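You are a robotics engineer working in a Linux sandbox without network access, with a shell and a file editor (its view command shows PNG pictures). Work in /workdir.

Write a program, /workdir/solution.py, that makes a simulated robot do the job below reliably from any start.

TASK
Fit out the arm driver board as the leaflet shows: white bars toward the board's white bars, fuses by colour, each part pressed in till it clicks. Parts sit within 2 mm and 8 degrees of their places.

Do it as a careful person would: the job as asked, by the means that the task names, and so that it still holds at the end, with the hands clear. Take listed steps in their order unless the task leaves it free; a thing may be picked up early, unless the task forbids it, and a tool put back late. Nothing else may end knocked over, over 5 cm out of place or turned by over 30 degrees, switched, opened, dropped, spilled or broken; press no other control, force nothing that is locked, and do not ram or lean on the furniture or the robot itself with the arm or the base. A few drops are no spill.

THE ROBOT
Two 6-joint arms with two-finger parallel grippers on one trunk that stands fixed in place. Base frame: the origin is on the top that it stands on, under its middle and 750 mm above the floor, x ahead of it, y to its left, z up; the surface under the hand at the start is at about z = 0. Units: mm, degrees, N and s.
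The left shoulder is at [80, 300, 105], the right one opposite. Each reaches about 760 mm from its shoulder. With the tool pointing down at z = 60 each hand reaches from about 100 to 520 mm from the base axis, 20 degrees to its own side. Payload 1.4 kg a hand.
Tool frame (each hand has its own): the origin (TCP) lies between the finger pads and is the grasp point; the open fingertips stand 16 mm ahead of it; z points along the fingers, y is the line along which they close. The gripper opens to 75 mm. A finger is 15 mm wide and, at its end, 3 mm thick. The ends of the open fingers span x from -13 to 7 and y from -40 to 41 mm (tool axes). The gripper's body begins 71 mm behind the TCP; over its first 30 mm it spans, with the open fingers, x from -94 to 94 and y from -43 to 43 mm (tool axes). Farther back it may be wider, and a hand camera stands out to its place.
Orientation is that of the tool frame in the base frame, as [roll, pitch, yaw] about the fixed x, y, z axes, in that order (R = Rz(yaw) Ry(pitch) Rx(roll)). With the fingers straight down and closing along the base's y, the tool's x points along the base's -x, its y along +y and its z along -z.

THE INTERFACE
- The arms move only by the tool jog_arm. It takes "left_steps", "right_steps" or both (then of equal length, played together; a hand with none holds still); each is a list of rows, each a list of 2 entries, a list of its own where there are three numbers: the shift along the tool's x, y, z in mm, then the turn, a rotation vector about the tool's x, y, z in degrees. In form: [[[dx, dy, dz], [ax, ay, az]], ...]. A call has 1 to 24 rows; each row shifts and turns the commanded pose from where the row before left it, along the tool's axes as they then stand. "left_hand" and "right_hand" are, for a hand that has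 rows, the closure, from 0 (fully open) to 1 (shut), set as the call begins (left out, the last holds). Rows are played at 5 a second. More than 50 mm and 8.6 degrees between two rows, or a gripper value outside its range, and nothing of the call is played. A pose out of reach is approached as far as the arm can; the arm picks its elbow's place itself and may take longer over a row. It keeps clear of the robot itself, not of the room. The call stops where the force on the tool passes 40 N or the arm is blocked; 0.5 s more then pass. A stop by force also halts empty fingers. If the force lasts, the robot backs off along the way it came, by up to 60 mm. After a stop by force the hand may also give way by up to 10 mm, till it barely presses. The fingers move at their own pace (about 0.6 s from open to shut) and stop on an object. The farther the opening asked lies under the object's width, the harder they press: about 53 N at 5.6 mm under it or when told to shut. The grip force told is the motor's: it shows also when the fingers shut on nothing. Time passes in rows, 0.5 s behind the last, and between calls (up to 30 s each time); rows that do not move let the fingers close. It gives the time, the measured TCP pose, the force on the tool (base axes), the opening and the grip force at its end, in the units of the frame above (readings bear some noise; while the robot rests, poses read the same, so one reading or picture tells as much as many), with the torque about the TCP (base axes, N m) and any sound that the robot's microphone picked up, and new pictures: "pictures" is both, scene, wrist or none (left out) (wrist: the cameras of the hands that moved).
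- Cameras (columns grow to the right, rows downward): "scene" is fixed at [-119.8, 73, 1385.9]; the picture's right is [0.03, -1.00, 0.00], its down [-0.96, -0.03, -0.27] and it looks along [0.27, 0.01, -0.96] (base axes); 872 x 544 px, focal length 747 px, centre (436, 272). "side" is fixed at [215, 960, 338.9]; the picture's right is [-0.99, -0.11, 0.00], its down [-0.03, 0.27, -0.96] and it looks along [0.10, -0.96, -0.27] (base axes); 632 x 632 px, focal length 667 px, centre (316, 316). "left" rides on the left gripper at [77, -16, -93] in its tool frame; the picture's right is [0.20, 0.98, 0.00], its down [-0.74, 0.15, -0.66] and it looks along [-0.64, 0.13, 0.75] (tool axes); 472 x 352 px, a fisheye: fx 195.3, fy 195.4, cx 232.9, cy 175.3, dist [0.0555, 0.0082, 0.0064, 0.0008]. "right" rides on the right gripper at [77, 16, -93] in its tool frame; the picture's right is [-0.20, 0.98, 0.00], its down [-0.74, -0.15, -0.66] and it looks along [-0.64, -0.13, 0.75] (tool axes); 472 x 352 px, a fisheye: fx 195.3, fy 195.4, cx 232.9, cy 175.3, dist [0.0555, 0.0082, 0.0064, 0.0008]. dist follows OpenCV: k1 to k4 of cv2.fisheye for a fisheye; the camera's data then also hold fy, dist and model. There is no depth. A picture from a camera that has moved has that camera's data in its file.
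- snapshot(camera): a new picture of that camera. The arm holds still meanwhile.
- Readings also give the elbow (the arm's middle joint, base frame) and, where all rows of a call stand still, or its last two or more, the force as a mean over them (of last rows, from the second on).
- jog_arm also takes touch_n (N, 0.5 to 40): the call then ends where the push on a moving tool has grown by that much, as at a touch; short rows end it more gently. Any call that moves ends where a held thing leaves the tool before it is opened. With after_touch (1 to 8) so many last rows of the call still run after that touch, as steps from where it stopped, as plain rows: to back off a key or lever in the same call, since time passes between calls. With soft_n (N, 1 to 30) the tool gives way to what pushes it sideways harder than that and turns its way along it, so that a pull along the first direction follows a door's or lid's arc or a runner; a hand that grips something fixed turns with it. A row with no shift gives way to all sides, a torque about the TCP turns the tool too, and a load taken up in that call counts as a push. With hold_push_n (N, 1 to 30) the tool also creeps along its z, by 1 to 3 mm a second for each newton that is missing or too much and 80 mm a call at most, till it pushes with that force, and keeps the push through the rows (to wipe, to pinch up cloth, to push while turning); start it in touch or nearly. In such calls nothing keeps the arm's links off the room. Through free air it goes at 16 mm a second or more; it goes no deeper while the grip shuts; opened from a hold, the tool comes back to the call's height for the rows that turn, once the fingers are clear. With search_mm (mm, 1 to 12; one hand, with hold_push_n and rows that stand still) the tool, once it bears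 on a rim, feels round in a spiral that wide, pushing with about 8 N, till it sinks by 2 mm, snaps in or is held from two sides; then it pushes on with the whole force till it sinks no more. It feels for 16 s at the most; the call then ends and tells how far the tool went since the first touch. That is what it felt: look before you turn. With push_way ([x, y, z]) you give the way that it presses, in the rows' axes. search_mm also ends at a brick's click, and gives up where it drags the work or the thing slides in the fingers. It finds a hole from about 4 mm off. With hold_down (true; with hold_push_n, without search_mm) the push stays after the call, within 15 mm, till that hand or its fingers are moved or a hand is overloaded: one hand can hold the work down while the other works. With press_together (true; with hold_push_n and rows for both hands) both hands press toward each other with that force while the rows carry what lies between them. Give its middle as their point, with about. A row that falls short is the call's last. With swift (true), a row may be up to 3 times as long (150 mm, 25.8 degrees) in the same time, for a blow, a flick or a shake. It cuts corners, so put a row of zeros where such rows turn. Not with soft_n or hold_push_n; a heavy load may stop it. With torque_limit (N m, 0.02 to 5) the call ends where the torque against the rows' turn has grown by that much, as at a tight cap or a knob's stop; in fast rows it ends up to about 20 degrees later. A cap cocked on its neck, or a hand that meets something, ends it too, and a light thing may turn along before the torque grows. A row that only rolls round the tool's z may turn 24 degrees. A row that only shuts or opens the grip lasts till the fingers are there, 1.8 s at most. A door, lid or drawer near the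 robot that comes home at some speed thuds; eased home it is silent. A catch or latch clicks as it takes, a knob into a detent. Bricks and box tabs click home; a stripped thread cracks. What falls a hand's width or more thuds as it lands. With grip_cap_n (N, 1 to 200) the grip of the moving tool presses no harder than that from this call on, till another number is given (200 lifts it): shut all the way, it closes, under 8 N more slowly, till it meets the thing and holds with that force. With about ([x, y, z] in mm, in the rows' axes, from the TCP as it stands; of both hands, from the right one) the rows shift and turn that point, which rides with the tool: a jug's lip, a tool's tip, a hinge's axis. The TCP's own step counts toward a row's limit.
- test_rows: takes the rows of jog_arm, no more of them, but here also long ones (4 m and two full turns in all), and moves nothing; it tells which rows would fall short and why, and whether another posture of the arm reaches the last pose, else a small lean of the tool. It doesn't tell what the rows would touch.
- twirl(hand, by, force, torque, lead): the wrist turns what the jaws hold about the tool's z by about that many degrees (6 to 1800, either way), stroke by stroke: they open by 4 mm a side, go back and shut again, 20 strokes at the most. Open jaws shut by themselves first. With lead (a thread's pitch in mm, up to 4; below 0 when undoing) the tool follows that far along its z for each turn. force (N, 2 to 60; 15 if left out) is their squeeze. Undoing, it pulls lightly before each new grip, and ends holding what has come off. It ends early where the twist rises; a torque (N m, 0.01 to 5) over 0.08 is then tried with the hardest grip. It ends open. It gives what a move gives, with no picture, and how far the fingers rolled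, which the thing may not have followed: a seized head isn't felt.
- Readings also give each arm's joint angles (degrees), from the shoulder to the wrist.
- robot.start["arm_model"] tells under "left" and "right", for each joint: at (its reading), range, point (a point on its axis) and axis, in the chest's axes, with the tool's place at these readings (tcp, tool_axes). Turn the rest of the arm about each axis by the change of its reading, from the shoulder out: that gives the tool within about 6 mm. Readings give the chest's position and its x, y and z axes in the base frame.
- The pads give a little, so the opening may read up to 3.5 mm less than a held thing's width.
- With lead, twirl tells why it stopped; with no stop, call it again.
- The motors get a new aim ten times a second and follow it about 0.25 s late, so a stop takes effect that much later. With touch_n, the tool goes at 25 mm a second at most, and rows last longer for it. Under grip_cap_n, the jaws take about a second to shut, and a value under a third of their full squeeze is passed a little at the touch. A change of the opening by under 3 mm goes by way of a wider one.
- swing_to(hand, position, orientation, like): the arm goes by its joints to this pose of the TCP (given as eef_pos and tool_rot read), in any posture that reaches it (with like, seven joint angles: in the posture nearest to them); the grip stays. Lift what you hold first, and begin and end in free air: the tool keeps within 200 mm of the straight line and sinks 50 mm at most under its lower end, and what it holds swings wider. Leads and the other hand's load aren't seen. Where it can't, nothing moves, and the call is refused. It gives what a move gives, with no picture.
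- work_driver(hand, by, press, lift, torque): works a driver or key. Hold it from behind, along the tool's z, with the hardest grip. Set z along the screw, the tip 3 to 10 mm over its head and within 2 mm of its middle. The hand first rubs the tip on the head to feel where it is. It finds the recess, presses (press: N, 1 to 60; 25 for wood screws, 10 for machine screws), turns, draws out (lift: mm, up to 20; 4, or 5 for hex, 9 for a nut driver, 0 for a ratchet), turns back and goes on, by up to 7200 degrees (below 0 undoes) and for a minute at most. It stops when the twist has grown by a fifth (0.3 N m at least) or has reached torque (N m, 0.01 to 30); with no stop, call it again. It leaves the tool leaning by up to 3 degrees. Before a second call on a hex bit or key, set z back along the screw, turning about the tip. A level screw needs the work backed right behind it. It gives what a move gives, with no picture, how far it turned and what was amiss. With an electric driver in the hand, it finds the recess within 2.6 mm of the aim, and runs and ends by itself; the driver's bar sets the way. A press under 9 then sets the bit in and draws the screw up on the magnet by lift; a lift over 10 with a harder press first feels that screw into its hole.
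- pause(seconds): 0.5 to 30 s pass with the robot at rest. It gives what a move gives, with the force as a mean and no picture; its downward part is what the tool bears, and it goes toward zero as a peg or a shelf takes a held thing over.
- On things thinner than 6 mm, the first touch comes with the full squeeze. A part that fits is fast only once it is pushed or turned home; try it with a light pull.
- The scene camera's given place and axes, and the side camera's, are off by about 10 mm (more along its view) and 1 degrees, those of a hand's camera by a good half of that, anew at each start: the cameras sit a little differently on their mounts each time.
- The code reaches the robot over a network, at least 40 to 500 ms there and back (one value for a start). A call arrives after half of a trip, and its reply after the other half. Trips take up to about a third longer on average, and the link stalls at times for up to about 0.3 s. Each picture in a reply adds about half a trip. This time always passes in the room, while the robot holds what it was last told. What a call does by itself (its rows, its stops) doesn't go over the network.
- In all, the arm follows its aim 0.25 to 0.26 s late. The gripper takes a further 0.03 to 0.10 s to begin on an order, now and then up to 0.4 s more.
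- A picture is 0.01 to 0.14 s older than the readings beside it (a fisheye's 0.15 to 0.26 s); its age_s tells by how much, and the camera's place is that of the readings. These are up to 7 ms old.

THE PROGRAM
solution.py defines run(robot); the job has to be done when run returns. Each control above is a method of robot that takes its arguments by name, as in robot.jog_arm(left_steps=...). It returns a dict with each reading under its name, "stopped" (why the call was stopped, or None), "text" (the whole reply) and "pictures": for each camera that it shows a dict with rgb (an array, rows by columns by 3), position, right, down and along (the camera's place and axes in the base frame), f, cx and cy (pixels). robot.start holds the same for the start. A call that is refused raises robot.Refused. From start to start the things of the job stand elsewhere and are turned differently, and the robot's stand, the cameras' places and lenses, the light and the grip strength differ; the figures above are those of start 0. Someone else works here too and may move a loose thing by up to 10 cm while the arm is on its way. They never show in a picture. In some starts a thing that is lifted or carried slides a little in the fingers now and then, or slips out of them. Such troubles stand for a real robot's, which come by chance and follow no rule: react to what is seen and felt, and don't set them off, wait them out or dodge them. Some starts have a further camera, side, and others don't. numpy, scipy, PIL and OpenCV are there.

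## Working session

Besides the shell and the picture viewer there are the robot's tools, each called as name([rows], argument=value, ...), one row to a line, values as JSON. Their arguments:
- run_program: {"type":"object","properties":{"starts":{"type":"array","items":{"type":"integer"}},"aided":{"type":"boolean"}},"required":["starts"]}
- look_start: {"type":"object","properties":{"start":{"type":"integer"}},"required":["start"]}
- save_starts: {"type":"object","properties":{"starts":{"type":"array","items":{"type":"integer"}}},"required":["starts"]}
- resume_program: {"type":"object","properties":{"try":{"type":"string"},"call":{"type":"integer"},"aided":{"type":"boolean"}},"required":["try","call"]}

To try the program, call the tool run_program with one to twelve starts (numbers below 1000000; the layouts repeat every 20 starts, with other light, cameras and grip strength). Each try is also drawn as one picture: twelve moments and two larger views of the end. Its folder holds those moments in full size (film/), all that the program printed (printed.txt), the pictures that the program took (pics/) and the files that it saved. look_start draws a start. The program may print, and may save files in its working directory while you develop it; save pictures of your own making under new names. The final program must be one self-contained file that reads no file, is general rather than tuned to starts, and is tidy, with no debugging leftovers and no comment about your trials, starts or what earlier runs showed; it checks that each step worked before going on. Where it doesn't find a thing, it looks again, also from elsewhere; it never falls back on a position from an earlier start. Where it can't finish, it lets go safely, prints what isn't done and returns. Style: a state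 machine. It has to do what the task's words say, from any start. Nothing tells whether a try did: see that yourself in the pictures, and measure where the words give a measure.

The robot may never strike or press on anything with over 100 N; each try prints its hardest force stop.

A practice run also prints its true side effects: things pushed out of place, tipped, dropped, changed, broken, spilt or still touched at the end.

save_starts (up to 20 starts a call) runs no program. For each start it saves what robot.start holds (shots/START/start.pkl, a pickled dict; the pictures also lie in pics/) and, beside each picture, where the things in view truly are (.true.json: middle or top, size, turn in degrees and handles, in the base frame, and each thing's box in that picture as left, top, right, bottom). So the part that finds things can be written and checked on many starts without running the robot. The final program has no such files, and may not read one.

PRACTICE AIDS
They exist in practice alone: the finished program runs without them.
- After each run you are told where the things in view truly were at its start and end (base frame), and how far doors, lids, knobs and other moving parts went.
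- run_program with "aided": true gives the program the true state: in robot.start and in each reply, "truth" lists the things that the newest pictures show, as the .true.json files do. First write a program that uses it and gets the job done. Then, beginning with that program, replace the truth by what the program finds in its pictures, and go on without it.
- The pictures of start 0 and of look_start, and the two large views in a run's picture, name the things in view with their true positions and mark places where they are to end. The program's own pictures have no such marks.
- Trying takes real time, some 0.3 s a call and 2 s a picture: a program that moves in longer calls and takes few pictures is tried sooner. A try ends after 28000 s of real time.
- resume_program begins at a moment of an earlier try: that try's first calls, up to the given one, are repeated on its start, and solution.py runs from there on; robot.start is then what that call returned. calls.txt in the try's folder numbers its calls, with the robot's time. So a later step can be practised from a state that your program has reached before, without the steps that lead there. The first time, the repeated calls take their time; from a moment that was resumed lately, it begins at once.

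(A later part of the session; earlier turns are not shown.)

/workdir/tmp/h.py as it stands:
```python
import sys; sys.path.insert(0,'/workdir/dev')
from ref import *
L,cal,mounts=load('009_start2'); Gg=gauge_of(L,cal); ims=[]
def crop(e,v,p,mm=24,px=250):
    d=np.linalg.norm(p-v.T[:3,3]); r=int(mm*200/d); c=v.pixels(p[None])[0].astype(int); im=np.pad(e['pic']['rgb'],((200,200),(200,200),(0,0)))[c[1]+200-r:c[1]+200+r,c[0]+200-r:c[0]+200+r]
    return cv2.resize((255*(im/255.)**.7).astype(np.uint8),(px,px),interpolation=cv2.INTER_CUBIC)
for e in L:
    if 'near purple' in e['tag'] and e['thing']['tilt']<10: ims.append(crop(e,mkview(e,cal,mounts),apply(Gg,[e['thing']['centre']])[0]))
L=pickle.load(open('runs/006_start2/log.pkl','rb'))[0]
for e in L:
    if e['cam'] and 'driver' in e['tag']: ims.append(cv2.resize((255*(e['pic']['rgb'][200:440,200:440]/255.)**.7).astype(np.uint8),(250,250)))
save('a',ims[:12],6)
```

run_program(starts=[5,14,15,9,7,21,13,3], aided=true)

```text
start 5: the program ran to its end; ended at 1685 s after 613 calls; force stops 0; side effects: none; picture: runs/022_start5/film.png
truly, at the start (base frame, mm): arm driver board middle [254.0, 49.0, 13.0], turned -10.0 degrees; purple driver module middle [434.0, 216.0, 18.0], turned -46.0 degrees; purple driver module middle [231.0, 295.0, 18.0], turned -16.0 degrees; purple driver module middle [287.0, 304.0, 18.0], turned 90.0 degrees; purple driver module middle [379.0, 420.0, 18.0], turned 10.0 degrees; black processor module middle [269.0, 401.0, 12.0], turned -104.0 degrees; blue display module middle [493.0, 309.0, 8.0], turned 24.0 degrees; orange relay middle [122.0, -165.0, 17.0], turned -124.0 degrees; green terminal plug middle [102.0, -39.0, 12.0], turned -138.0 degrees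; orange relay middle [394.0, -117.0, 21.0], turned 163.0 degrees; green terminal plug middle [424.0, -272.0, 16.0], turned -8.0 degrees; red fuse middle [206.0, -288.0, 6.0], turned 91.0 degrees; blue fuse middle [208.0, -352.0, 6.0], turned -180.0 degrees; yellow fuse middle [241.0, -170.0, 6.0], turned -55.0 degrees; modules tray middle [310.0, 325.0, 21.0], turned -90.0 degrees; fuses and relays tray middle [310.0, -225.0, 21.0], turned -90.0 degrees
truly, at the end (base frame, mm): arm driver board middle [254.0, 49.0, 13.0], turned -10.0 degrees; purple driver module middle [195.0, 100.0, 31.0], turned -9.0 degrees; purple driver module middle [282.0, 86.0, 31.0], turned -10.0 degrees; purple driver module middle [239.0, 93.0, 31.0], turned -9.0 degrees; purple driver module middle [326.0, 78.0, 32.0], turned -10.0 degrees; black processor module middle [197.0, 52.0, 25.0], turned -9.0 degrees; blue display module middle [255.0, 42.0, 25.0], turned -10.0 degrees; orange relay middle [295.0, 36.0, 34.0], turned -8.0 degrees; green terminal plug middle [271.0, -3.0, 28.0], turned -8.0 degrees; orange relay middle [330.0, 30.0, 34.0], turned -9.0 degrees; green terminal plug middle [311.0, -10.0, 28.0], turned -7.0 degrees; red fuse middle [175.0, 13.0, 28.0], turned 170.0 degrees; blue fuse middle [204.0, 8.0, 28.0], turned 170.0 degrees; yellow fuse middle [234.0, 3.0, 28.0], turned 170.0 degrees; red plug middle [244.0, -498.0, 10.0], turned 180.0 degrees; green plug middle [282.0, -497.0, 11.0], turned 180.0 degrees
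All parts are fitted.
613 calls, cpu 284 rss 438 seats 13; 16 setbacks: 31 disp it cannot be taken where it ; 40 disp it cannot be taken where it ; 68 proc none is in sight; 168 driv the fingers stopped at 0.0 m; 197 driv it did not click; 199 driv it has to be held otherwise; 205 driv it has to be held otherwise; 219 driv it did not click; 221 driv it has to be held otherwise; 236 driv it did not click; 244 driv it did not click; 246 driv it has to be held otherwise; 327 driv it has to be held otherwise; 340 driv it did not click

start 14: the program ran to its end; ended at 1577 s after 467 calls; force stops 0; side effects: none; picture: runs/022_start14/film.png
truly, at the start (base frame, mm): arm driver board middle [315.0, -126.0, 13.0], turned 2.0 degrees; purple driver module middle [435.0, -1.0, 14.0], turned 14.0 degrees; purple driver module middle [336.0, -4.0, 14.0], turned -160.0 degrees; purple driver module middle [416.0, 260.0, 18.0], turned 149.0 degrees; purple driver module middle [385.0, 74.0, 18.0], turned 96.0 degrees; black processor module middle [354.0, 152.0, 13.0], turned -117.0 degrees; blue display module middle [158.0, 114.0, 8.0], turned -5.0 degrees; orange relay middle [399.0, -496.0, 21.0], turned -128.0 degrees; green terminal plug middle [162.0, -376.0, 12.0], turned -165.0 degrees; orange relay middle [456.0, -104.0, 17.0], turned -84.0 degrees; green terminal plug middle [161.0, -488.0, 12.0], turned 37.0 degrees; red fuse middle [279.0, -390.0, 6.0], turned -179.0 degrees; blue fuse middle [159.0, -435.0, 2.0], turned 134.0 degrees; yellow fuse middle [205.0, -244.0, 8.0], turned -90.0 degrees; fuses and relays tray middle [360.0, -375.0, 21.0], turned -90.0 degrees; modules tray middle [360.0, 175.0, 21.0], turned -90.0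 degrees
truly, at the end (base frame, mm): arm driver board middle [250.0, -148.0, 13.0], turned 1.0 degrees; purple driver module middle [227.0, -107.0, 31.0], turned 1.0 degrees; purple driver module middle [183.0, -109.0, 31.0], turned 0.0 degrees; purple driver module middle [315.0, -105.0, 32.0], turned 2.0 degrees; purple driver module middle [271.0, -107.0, 32.0], turned 2.0 degrees; black processor module middle [194.0, -156.0, 25.0], turned 1.0 degrees; blue display module middle [253.0, -154.0, 25.0], turned 2.0 degrees; orange relay middle [293.0, -153.0, 34.0], turned 1.0 degrees; green terminal plug middle [317.0, -194.0, 28.0], turned 2.0 degrees; orange relay middle [328.0, -152.0, 34.0], turned 2.0 degrees; green terminal plug middle [277.0, -195.0, 28.0], turned 4.0 degrees; red fuse middle [179.0, -198.0, 28.0], turned -179.0 degrees; blue fuse middle [209.0, -197.0, 28.0], turned 1.0 degrees; yellow fuse middle [239.0, -196.0, 28.0], turned -179.0 degrees; blue t-shirt middle [311.0, 472.0, 28.0], its own corners (two of the hem, then the upper outer ends) [[252.0, 420.0, 2.0], [290.0, 508.0, 1.0], [369.0, 408.0, 1.0], [327.0, 425.0, 37.0]], the middle of its top edge [335.0, 435.0, 29.0], 22% lying open; red plug middle [250.0, -648.0, 10.0], turned -180.0 degrees
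All parts are fitted.
467 calls, cpu 247 rss 365 seats 13; 4 setbacks: 52 proc it is not where it was; 58 proc none is in sight; 258 blue it has moved; 315 yell it cannot be taken where it

start 15: the program ran to its end; ended at 1878 s after 695 calls; force stops 1, the hardest at 40 N; side effects: hub relay0 is still touched; picture: runs/022_start15/film.png
truly, at the start (base frame, mm): arm driver board middle [310.0, -1.0, 13.0], turned -89.0 degrees; purple driver module middle [147.0, -53.0, 14.0], turned -5.0 degrees; purple driver module middle [263.0, 388.0, 18.0], turned -30.0 degrees; purple driver module middle [447.0, 396.0, 18.0], turned -54.0 degrees; purple driver module middle [293.0, 172.0, 19.0], turned 167.0 degrees; black processor module middle [467.0, 268.0, 12.0], turned 114.0 degrees; blue display module middle [442.0, 31.0, 8.0], turned 7.0 degrees; orange relay middle [403.0, -235.0, 21.0], turned 169.0 degrees; green terminal plug middle [455.0, -26.0, 12.0], turned -99.0 degrees; orange relay middle [357.0, -341.0, 21.0], turned 88.0 degrees; green terminal plug middle [91.0, -26.0, 12.0], turned 71.0 degrees; red fuse middle [223.0, -223.0, 6.0], turned 162.0 degrees; blue fuse middle [251.0, -295.0, 6.0], turned 31.0 degrees; yellow fuse middle [169.0, -175.0, 2.0], turned 159.0 degrees; fuses and relays tray middle [360.0, -275.0, 21.0], turned -90.0 degrees; modules tray middle [344.0, 296.0, 21.0], turned -86.0 degrees
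truly, at the end (base frame, mm): arm driver board middle [310.0, -1.0, 13.0], turned -89.0 degrees; purple driver module middle [350.0, 66.0, 31.0], turned -88.0 degrees; purple driver module middle [351.0, 22.0, 32.0], turned -89.0 degrees; purple driver module middle [353.0, -22.0, 32.0], turned -89.0 degrees; purple driver module middle [353.0, -66.0, 32.0], turned -88.0 degrees; black processor module middle [303.0, 55.0, 25.0], turned -88.0 degrees; blue display module middle [305.0, -4.0, 25.0], turned -89.0 degrees; orange relay middle [309.0, -77.0, 58.0], turned 92.0 degrees; green terminal plug middle [263.0, -28.0, 28.0], turned -90.0 degrees; orange relay middle [305.0, -44.0, 34.0], turned -88.0 degrees; green terminal plug middle [264.0, -68.0, 28.0], turned -88.0 degrees; red fuse middle [261.0, 70.0, 28.0], turned -89.0 degrees; blue fuse middle [262.0, 40.0, 28.0], turned -89.0 degrees; yellow fuse middle [262.0, 10.0, 28.0], turned -89.0 degrees; fuses and relays tray middle [334.0, -319.0, 21.0], turned -112.0 degrees; modules tray middle [344.0, 296.0, 21.0], turned -86.0 degrees
Not fitted: relay
695 calls, cpu 294 rss 509 seats 12; 27 setbacks: 49 proc none is in sight; 203 red  pick: stopped in row 3 (righ; 205 red  it slipped out of the finger; 220 red  the fingers stopped at 2.5 m; 224 red  it is not where it was; 432 rela it did not click; 443 rela it did not click; 451 rela it did not click; 464 rela it did not click; 522 rela it did not click; 534 rela it did not click; 545 rela it did not click; 555 rela press: out of reach; 567 rela it did not click

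start 9: the program ran to its end; ended at 1150 s after 375 calls; force stops 0; side effects: hub driver1 is still touched; picture: runs/022_start9/film.png
truly, at the start (base frame, mm): arm driver board middle [318.0, 4.0, 13.0], turned -96.0 degrees; purple driver module middle [315.0, 420.0, 18.0], turned 79.0 degrees; purple driver module middle [549.0, 245.0, 14.0], turned 71.0 degrees; purple driver module middle [472.0, 371.0, 18.0], turned 97.0 degrees; purple driver module middle [459.0, -61.0, 14.0], turned 134.0 degrees; black processor module middle [474.0, 7.0, 8.0], turned 125.0 degrees; blue display module middle [397.0, 180.0, 12.0], turned 74.0 degrees; orange relay middle [258.0, -425.0, 17.0], turned -6.0 degrees; green terminal plug middle [388.0, -388.0, 16.0], turned -122.0 degrees; orange relay middle [474.0, -256.0, 21.0], turned 164.0 degrees; green terminal plug middle [576.0, -285.0, 12.0], turned -48.0 degrees; red fuse middle [252.0, -339.0, 6.0], turned -17.0 degrees; blue fuse middle [184.0, -367.0, 2.0], turned -7.0 degrees; yellow fuse middle [223.0, -188.0, 6.0], turned -178.0 degrees; modules tray middle [345.0, 300.0, 21.0], turned -92.0 degrees; fuses and relays tray middle [360.0, -275.0, 21.0], turned -90.0 degrees
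truly, at the end (base frame, mm): arm driver board middle [318.0, 4.0, 13.0], turned -96.0 degrees; purple driver module middle [366.0, 65.0, 32.0], turned -97.0 degrees; purple driver module middle [355.0, -69.0, 66.0], turned 89.0 degrees; purple driver module middle [356.0, -22.0, 31.0], turned -96.0 degrees; purple driver module middle [361.0, 22.0, 31.0], turned -96.0 degrees; black processor module middle [318.0, 61.0, 25.0], turned -96.0 degrees; blue display module middle [312.0, 2.0, 25.0], turned -97.0 degrees; orange relay middle [258.0, -425.0, 17.0], turned -6.0 degrees; green terminal plug middle [388.0, -388.0, 16.0], turned -122.0 degrees; orange relay middle [474.0, -256.0, 21.0], turned 164.0 degrees; green terminal plug middle [576.0, -285.0, 12.0], turned -48.0 degrees; red fuse middle [252.0, -339.0, 6.0], turned -17.0 degrees; blue fuse middle [184.0, -367.0, 2.0], turned -7.0 degrees; yellow fuse middle [223.0, -188.0, 6.0], turned -178.0 degrees; blue t-shirt middle [311.0, 572.0, 28.0], its own corners (two of the hem, then the upper outer ends) [[252.0, 520.0, 2.0], [290.0, 608.0, 1.0], [369.0, 508.0, 1.0], [327.0, 525.0, 37.0]], the middle of its top edge [335.0, 535.0, 29.0], 22% lying open; fuses and relays tray middle [360.0, -275.0, 21.0], turned -90.0 degrees
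Not fitted: driver, red fuse, blue fuse, yellow fuse, plug, plug, relay, relay
375 calls, cpu 259 rss 351 seats 5; 33 setbacks: 28 disp it is not where it was; 34 disp it is not where it was; 53 disp it did not click; 57 disp it did not click; 167 driv it did not click; 181 driv it has moved; 184 driv it cannot be taken where it ; 202 driv it has moved; 205 driv it has moved; 207 driv it is not where it was; 216 driv it has moved; 220 driv it has moved; 223 driv it has moved; 225 driv it cannot be taken where it

start 7: the program ran to its end; ended at 2060 s after 629 calls; force stops 0; side effects: hub relay0 is still touched; picture: runs/022_start7/film.png
truly, at the start (base frame, mm): arm driver board middle [328.0, -250.0, 13.0], turned -77.0 degrees; purple driver module middle [287.0, -84.0, 19.0], turned 15.0 degrees; purple driver module middle [427.0, 7.0, 18.0], turned -2.0 degrees; purple driver module middle [372.0, 97.0, 18.0], turned -153.0 degrees; purple driver module middle [164.0, -253.0, 14.0], turned -171.0 degrees; black processor module middle [125.0, -169.0, 8.0], turned 131.0 degrees; blue display module middle [291.0, 136.0, 12.0], turned -32.0 degrees; orange relay middle [345.0, -530.0, 21.0], turned -74.0 degrees; green terminal plug middle [277.0, -413.0, 16.0], turned -46.0 degrees; orange relay middle [125.0, -570.0, 17.0], turned 104.0 degrees; green terminal plug middle [261.0, -544.0, 16.0], turned -36.0 degrees; red fuse middle [200.0, -483.0, 6.0], turned 10.0 degrees; blue fuse middle [277.0, -583.0, 6.0], turned -132.0 degrees; yellow fuse middle [199.0, -411.0, 6.0], turned 167.0 degrees; blue t-shirt middle [261.0, 322.0, 28.0], its own corners (two of the hem, then the upper outer ends) [[202.0, 270.0, 2.0],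 [240.0, 358.0, 1.0], [319.0, 258.0, 1.0], [277.0, 275.0, 37.0]], the middle of its top edge [285.0, 285.0, 29.0], 22% lying open; driver board leaflet middle [567.0, -236.0, 133.0], turned -90.0 degrees
truly, at the end (base frame, mm): arm driver board middle [321.0, -250.0, 13.0], turned -80.0 degrees; purple driver module middle [374.0, -308.0, 32.0], turned -80.0 degrees; purple driver module middle [350.0, -179.0, 32.0], turned -79.0 degrees; purple driver module middle [358.0, -221.0, 31.0], turned -79.0 degrees; purple driver module middle [366.0, -264.0, 32.0], turned -79.0 degrees; black processor module middle [306.0, -196.0, 25.0], turned -80.0 degrees; blue display module middle [316.0, -254.0, 25.0], turned -79.0 degrees; orange relay middle [262.0, -146.0, 179.0], turned 145.0 degrees; green terminal plug middle [286.0, -324.0, 28.0], turned -79.0 degrees; orange relay middle [323.0, -295.0, 34.0], turned -79.0 degrees; green terminal plug middle [279.0, -285.0, 28.0], turned -78.0 degrees; red fuse middle [261.0, -188.0, 28.0], turned -80.0 degrees; blue fuse middle [267.0, -217.0, 28.0], turned 100.0 degrees; yellow fuse middle [272.0, -247.0, 28.0], turned 100.0 degrees; modules tray middle [294.0, 25.0, 21.0], turned -90.0 degrees; driver board leaflet middle [567.0, -236.0, 133.0], turned -90.0 degrees
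Not fitted: relay
629 calls, cpu 415 rss 415 seats 12; 30 setbacks: 31 disp it is not where it was; 38 disp it is not where it was; 46 disp it is not where it was; 51 disp none is in sight; 128 disp press: out of reach; 149 driv it has to be held otherwise; 329 blue it did not click; 334 blue it did not click; 353 yell no way to its seat as it is ; 387 yell it has to be held otherwise; 393 yell it has to be held otherwise; 404 yell it did not click; 441 plug it has moved; 517 rela it did not click

start 21: the program ran to its end; ended at 1519 s after 571 calls; force stops 0; side effects: none; picture: runs/022_start21/film.png
truly, at the start (base frame, mm): arm driver board middle [308.0, 91.0, 13.0], turned -90.0 degrees; purple driver module middle [129.0, 189.0, 14.0], turned -67.0 degrees; purple driver module middle [386.0, 259.0, 16.0], turned 107.0 degrees; purple driver module middle [474.0, 160.0, 14.0], turned -93.0 degrees; purple driver module middle [194.0, 191.0, 14.0], turned -97.0 degrees; black processor module middle [372.0, 510.0, 13.0], turned -116.0 degrees; blue display module middle [219.0, 436.0, 12.0], turned -21.0 degrees; orange relay middle [487.0, -129.0, 21.0], turned -5.0 degrees; green terminal plug middle [423.0, 96.0, 12.0], turned -137.0 degrees; orange relay middle [406.0, -68.0, 21.0], turned -11.0 degrees; green terminal plug middle [561.0, -216.0, 12.0], turned 91.0 degrees; red fuse middle [229.0, -186.0, 6.0], turned -43.0 degrees; blue fuse middle [229.0, -276.0, 6.0], turned -76.0 degrees; yellow fuse middle [181.0, -150.0, 2.0], turned -128.0 degrees; modules tray middle [333.0, 399.0, 21.0], turned -90.0 degrees; fuses and relays tray middle [360.0, -175.0, 21.0], turned -90.0 degrees
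truly, at the end (base frame, mm): arm driver board middle [308.0, 91.0, 13.0], turned -90.0 degrees; purple driver module middle [349.0, 69.0, 32.0], turned -90.0 degrees; purple driver module middle [349.0, 113.0, 31.0], turned -90.0 degrees; purple driver module middle [349.0, 157.0, 32.0], turned -89.0 degrees; purple driver module middle [349.0, 26.0, 32.0], turned -90.0 degrees; black processor module middle [302.0, 147.0, 25.0], turned -91.0 degrees; blue display module middle [302.0, 88.0, 25.0], turned -89.0 degrees; orange relay middle [302.0, 14.0, 34.0], turned -89.0 degrees; green terminal plug middle [260.0, 65.0, 28.0], turned -90.0 degrees; orange relay middle [302.0, 48.0, 34.0], turned -89.0 degrees; green terminal plug middle [260.0, 25.0, 28.0], turned -88.0 degrees; red fuse middle [260.0, 164.0, 28.0], turned -90.0 degrees; blue fuse middle [260.0, 133.0, 28.0], turned 90.0 degrees; yellow fuse middle [260.0, 103.0, 28.0], turned -90.0 degrees; red plug middle [250.0, -448.0, 10.0], turned -180.0 degrees; red plug middle [294.0, -448.0, 10.0], turned 180.0 degrees
All parts are fitted.
571 calls, cpu 271 rss 457 seats 13; 13 setbacks: 28 disp none is in sight; 135 driv it did not click; 148 driv it did not click; 150 driv it has to be held otherwise; 215 driv it did not click; 217 driv it has to be held otherwise; 231 driv it did not click; 233 driv it has to be held otherwise; 253 driv it did not click; 257 driv it did not click; 261 driv it did not click; 292 driv it did not click; 294 driv it has to be held otherwise

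start 13: the program ran to its end; ended at 2024 s after 659 calls; force stops 0; side effects: hub relay0 is still touched; picture: runs/022_start13/film.png
truly, at the start (base frame, mm): arm driver board middle [369.0, -111.0, 13.0], turned -12.0 degrees; purple driver module middle [384.0, 82.0, 18.0], turned -66.0 degrees; purple driver module middle [167.0, -82.0, 14.0], turned 131.0 degrees; purple driver module middle [180.0, 101.0, 14.0], turned 42.0 degrees; purple driver module middle [328.0, 289.0, 18.0], turned 25.0 degrees; black processor module middle [260.0, 143.0, 13.0], turned -12.0 degrees; blue display module middle [465.0, 297.0, 12.0], turned -90.0 degrees; orange relay middle [373.0, -489.0, 21.0], turned -165.0 degrees; green terminal plug middle [129.0, -136.0, 12.0], turned 95.0 degrees; orange relay middle [206.0, -389.0, 19.0], turned 0.0 degrees; green terminal plug middle [224.0, -92.0, 12.0], turned -36.0 degrees; red fuse middle [299.0, -409.0, 6.0], turned 93.0 degrees; blue fuse middle [237.0, -446.0, 6.0], turned -153.0 degrees; yellow fuse middle [252.0, -271.0, 6.0], turned 113.0 degrees; fuses and relays tray middle [360.0, -375.0, 21.0], turned -90.0 degrees; modules tray middle [360.0, 175.0, 21.0], turned -90.0 degrees
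truly, at the end (base frame, mm): arm driver board middle [369.0, -111.0, 13.0], turned -11.0 degrees; purple driver module middle [356.0, -67.0, 32.0], turned -11.0 degrees; purple driver module middle [443.0, -84.0, 32.0], turned -12.0 degrees; purple driver module middle [313.0, -57.0, 32.0], turned -12.0 degrees; purple driver module middle [399.0, -75.0, 32.0], turned -11.0 degrees; black processor module middle [314.0, -106.0, 25.0], turned -11.0 degrees; blue display module middle [371.0, -118.0, 25.0], turned -12.0 degrees; orange relay middle [415.0, -123.0, 47.0], turned 79.0 degrees; green terminal plug middle [385.0, -163.0, 28.0], turned -12.0 degrees; orange relay middle [207.0, -382.0, 19.0], turned 0.0 degrees; green terminal plug middle [425.0, -171.0, 28.0], turned -10.0 degrees; red fuse middle [289.0, -144.0, 28.0], turned -11.0 degrees; blue fuse middle [318.0, -150.0, 28.0], turned 169.0 degrees; yellow fuse middle [348.0, -156.0, 28.0], turned 169.0 degrees; driver board leaflet middle [615.0, -100.0, 133.0], turned -90.0 degrees; modules tray middle [358.0, 174.0, 21.0], turned -90.0 degrees
Not fitted: relay, relay
659 calls, cpu 285 rss 467 seats 11; 20 setbacks: 290 blue it did not click; 460 rela the fingers did not get to t; 490 rela it did not click; 497 rela it did not click; 499 rela it has to be held otherwise; 515 rela it did not click; 524 rela it did not click; 536 rela it did not click; 545 rela it did not click; 557 rela it did not click; 561 rela it did not click; 569 rela it did not click; 577 rela it did not click; 588 rela it did not click

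start 3: the program ran to its end; ended at 1684 s after 594 calls; force stops 0; side effects: none; picture: runs/022_start3/film.png
truly, at the start (base frame, mm): arm driver board middle [366.0, -63.0, 13.0], turned -19.0 degrees; purple driver module middle [228.0, 151.0, 18.0], turned 48.0 degrees; purple driver module middle [106.0, -58.0, 14.0], turned 18.0 degrees; purple driver module middle [568.0, 214.0, 14.0], turned 55.0 degrees; purple driver module middle [383.0, 353.0, 18.0], turned -127.0 degrees; black processor module middle [332.0, 112.0, 11.0], turned -5.0 degrees; blue display module middle [197.0, 68.0, 8.0], turned 173.0 degrees; orange relay middle [343.0, -355.0, 21.0], turned 2.0 degrees; green terminal plug middle [181.0, -255.0, 12.0], turned 28.0 degrees; orange relay middle [325.0, -468.0, 21.0], turned -163.0 degrees; green terminal plug middle [285.0, -195.0, 16.0], turned -64.0 degrees; red fuse middle [347.0, -460.0, 6.0], turned -59.0 degrees; blue fuse middle [173.0, -369.0, 2.0], turned 43.0 degrees; yellow fuse middle [239.0, -458.0, 6.0], turned 118.0 degrees; modules tray middle [338.0, 253.0, 21.0], turned -85.0 degrees; blue plug middle [212.0, -599.0, 9.0], turned -180.0 degrees
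truly, at the end (base frame, mm): arm driver board middle [366.0, -63.0, 13.0], turned -19.0 degrees; purple driver module middle [400.0, -31.0, 32.0], turned -19.0 degrees; purple driver module middle [317.0, -3.0, 32.0], turned -19.0 degrees; purple driver module middle [442.0, -45.0, 32.0], turned -19.0 degrees; purple driver module middle [359.0, -17.0, 31.0], turned -19.0 degrees; black processor module middle [311.0, -50.0, 25.0], turned -19.0 degrees; blue display module middle [367.0, -69.0, 25.0], turned -19.0 degrees; orange relay middle [404.0, -82.0, 34.0], turned -19.0 degrees; green terminal plug middle [412.0, -130.0, 28.0], turned -21.0 degrees; orange relay middle [437.0, -94.0, 34.0], turned -18.0 degrees; green terminal plug middle [375.0, -117.0, 28.0], turned -18.0 degrees; red fuse middle [282.0, -84.0, 28.0], turned -19.0 degrees; blue fuse middle [310.0, -94.0, 28.0], turned 161.0 degrees; yellow fuse middle [339.0, -104.0, 28.0], turned 161.0 degrees; blue t-shirt middle [311.0, 522.0, 28.0], its own corners (two of the hem, then the upper outer ends) [[252.0, 470.0, 2.0], [290.0, 558.0, 1.0], [369.0, 458.0, 1.0], [327.0, 475.0, 37.0]], the middle of its top edge [335.0, 485.0, 29.0], 22% lying open; red plug middle [250.0, -598.0, 10.0], turned -180.0 degrees
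All parts are fitted.
594 calls, cpu 275 rss 461 seats 13; 13 setbacks: 57 proc none is in sight; 195 driv the board or the part has sh; 198 driv the board has moved; 235 red  it is not where it was; 250 red  the fingers stopped at 0.0 m; 259 red  the fingers stopped at 0.0 m; 278 red  the fingers did not get to t; 294 red  the fingers did not get to t; 324 red  it did not click; 356 blue it has moved; 406 yell the fingers did not get to t; 477 yell it has to be held otherwise; 527 plug it has to be held otherwise
```

```bash
cd /workdir; wc -l src/*.py dev/h.py; ls runs | tail -12; tail -5 tmp/mem.txt; cat build.sh use.sh; cat solution.py | head -20
```

```text
   161 src/a_geometry.py
   335 src/b_vision.py
   167 src/c_models.py
   401 src/d_arm.py
   221 src/e_room.py
   224 src/f_find.py
    96 src/g_parts.py
   234 src/h_world.py
   260 src/i_plan.py
   602 src/j_job.py
   105 dev/h.py
  2806 total
021_start12
021_start4
021_start6
021_start8
022_start13
022_start14
022_start15
022_start21
022_start3
022_start5
022_start7
022_start9
01:12:27 359 0.14
01:12:57 370 0.09
01:13:27 360 0.05
01:13:57 472 0.16
01:14:27 382 0.10
#!/bin/bash
cd /workdir; cat src/*.py > dev/sol.py
#!/bin/bash
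printf "import sys\nsys.path.insert(0,'/workdir/dev')\nfrom $1 import run\n" > /workdir/solution.py
import sys
sys.path.insert(0,'/workdir/dev')
from h import run
```

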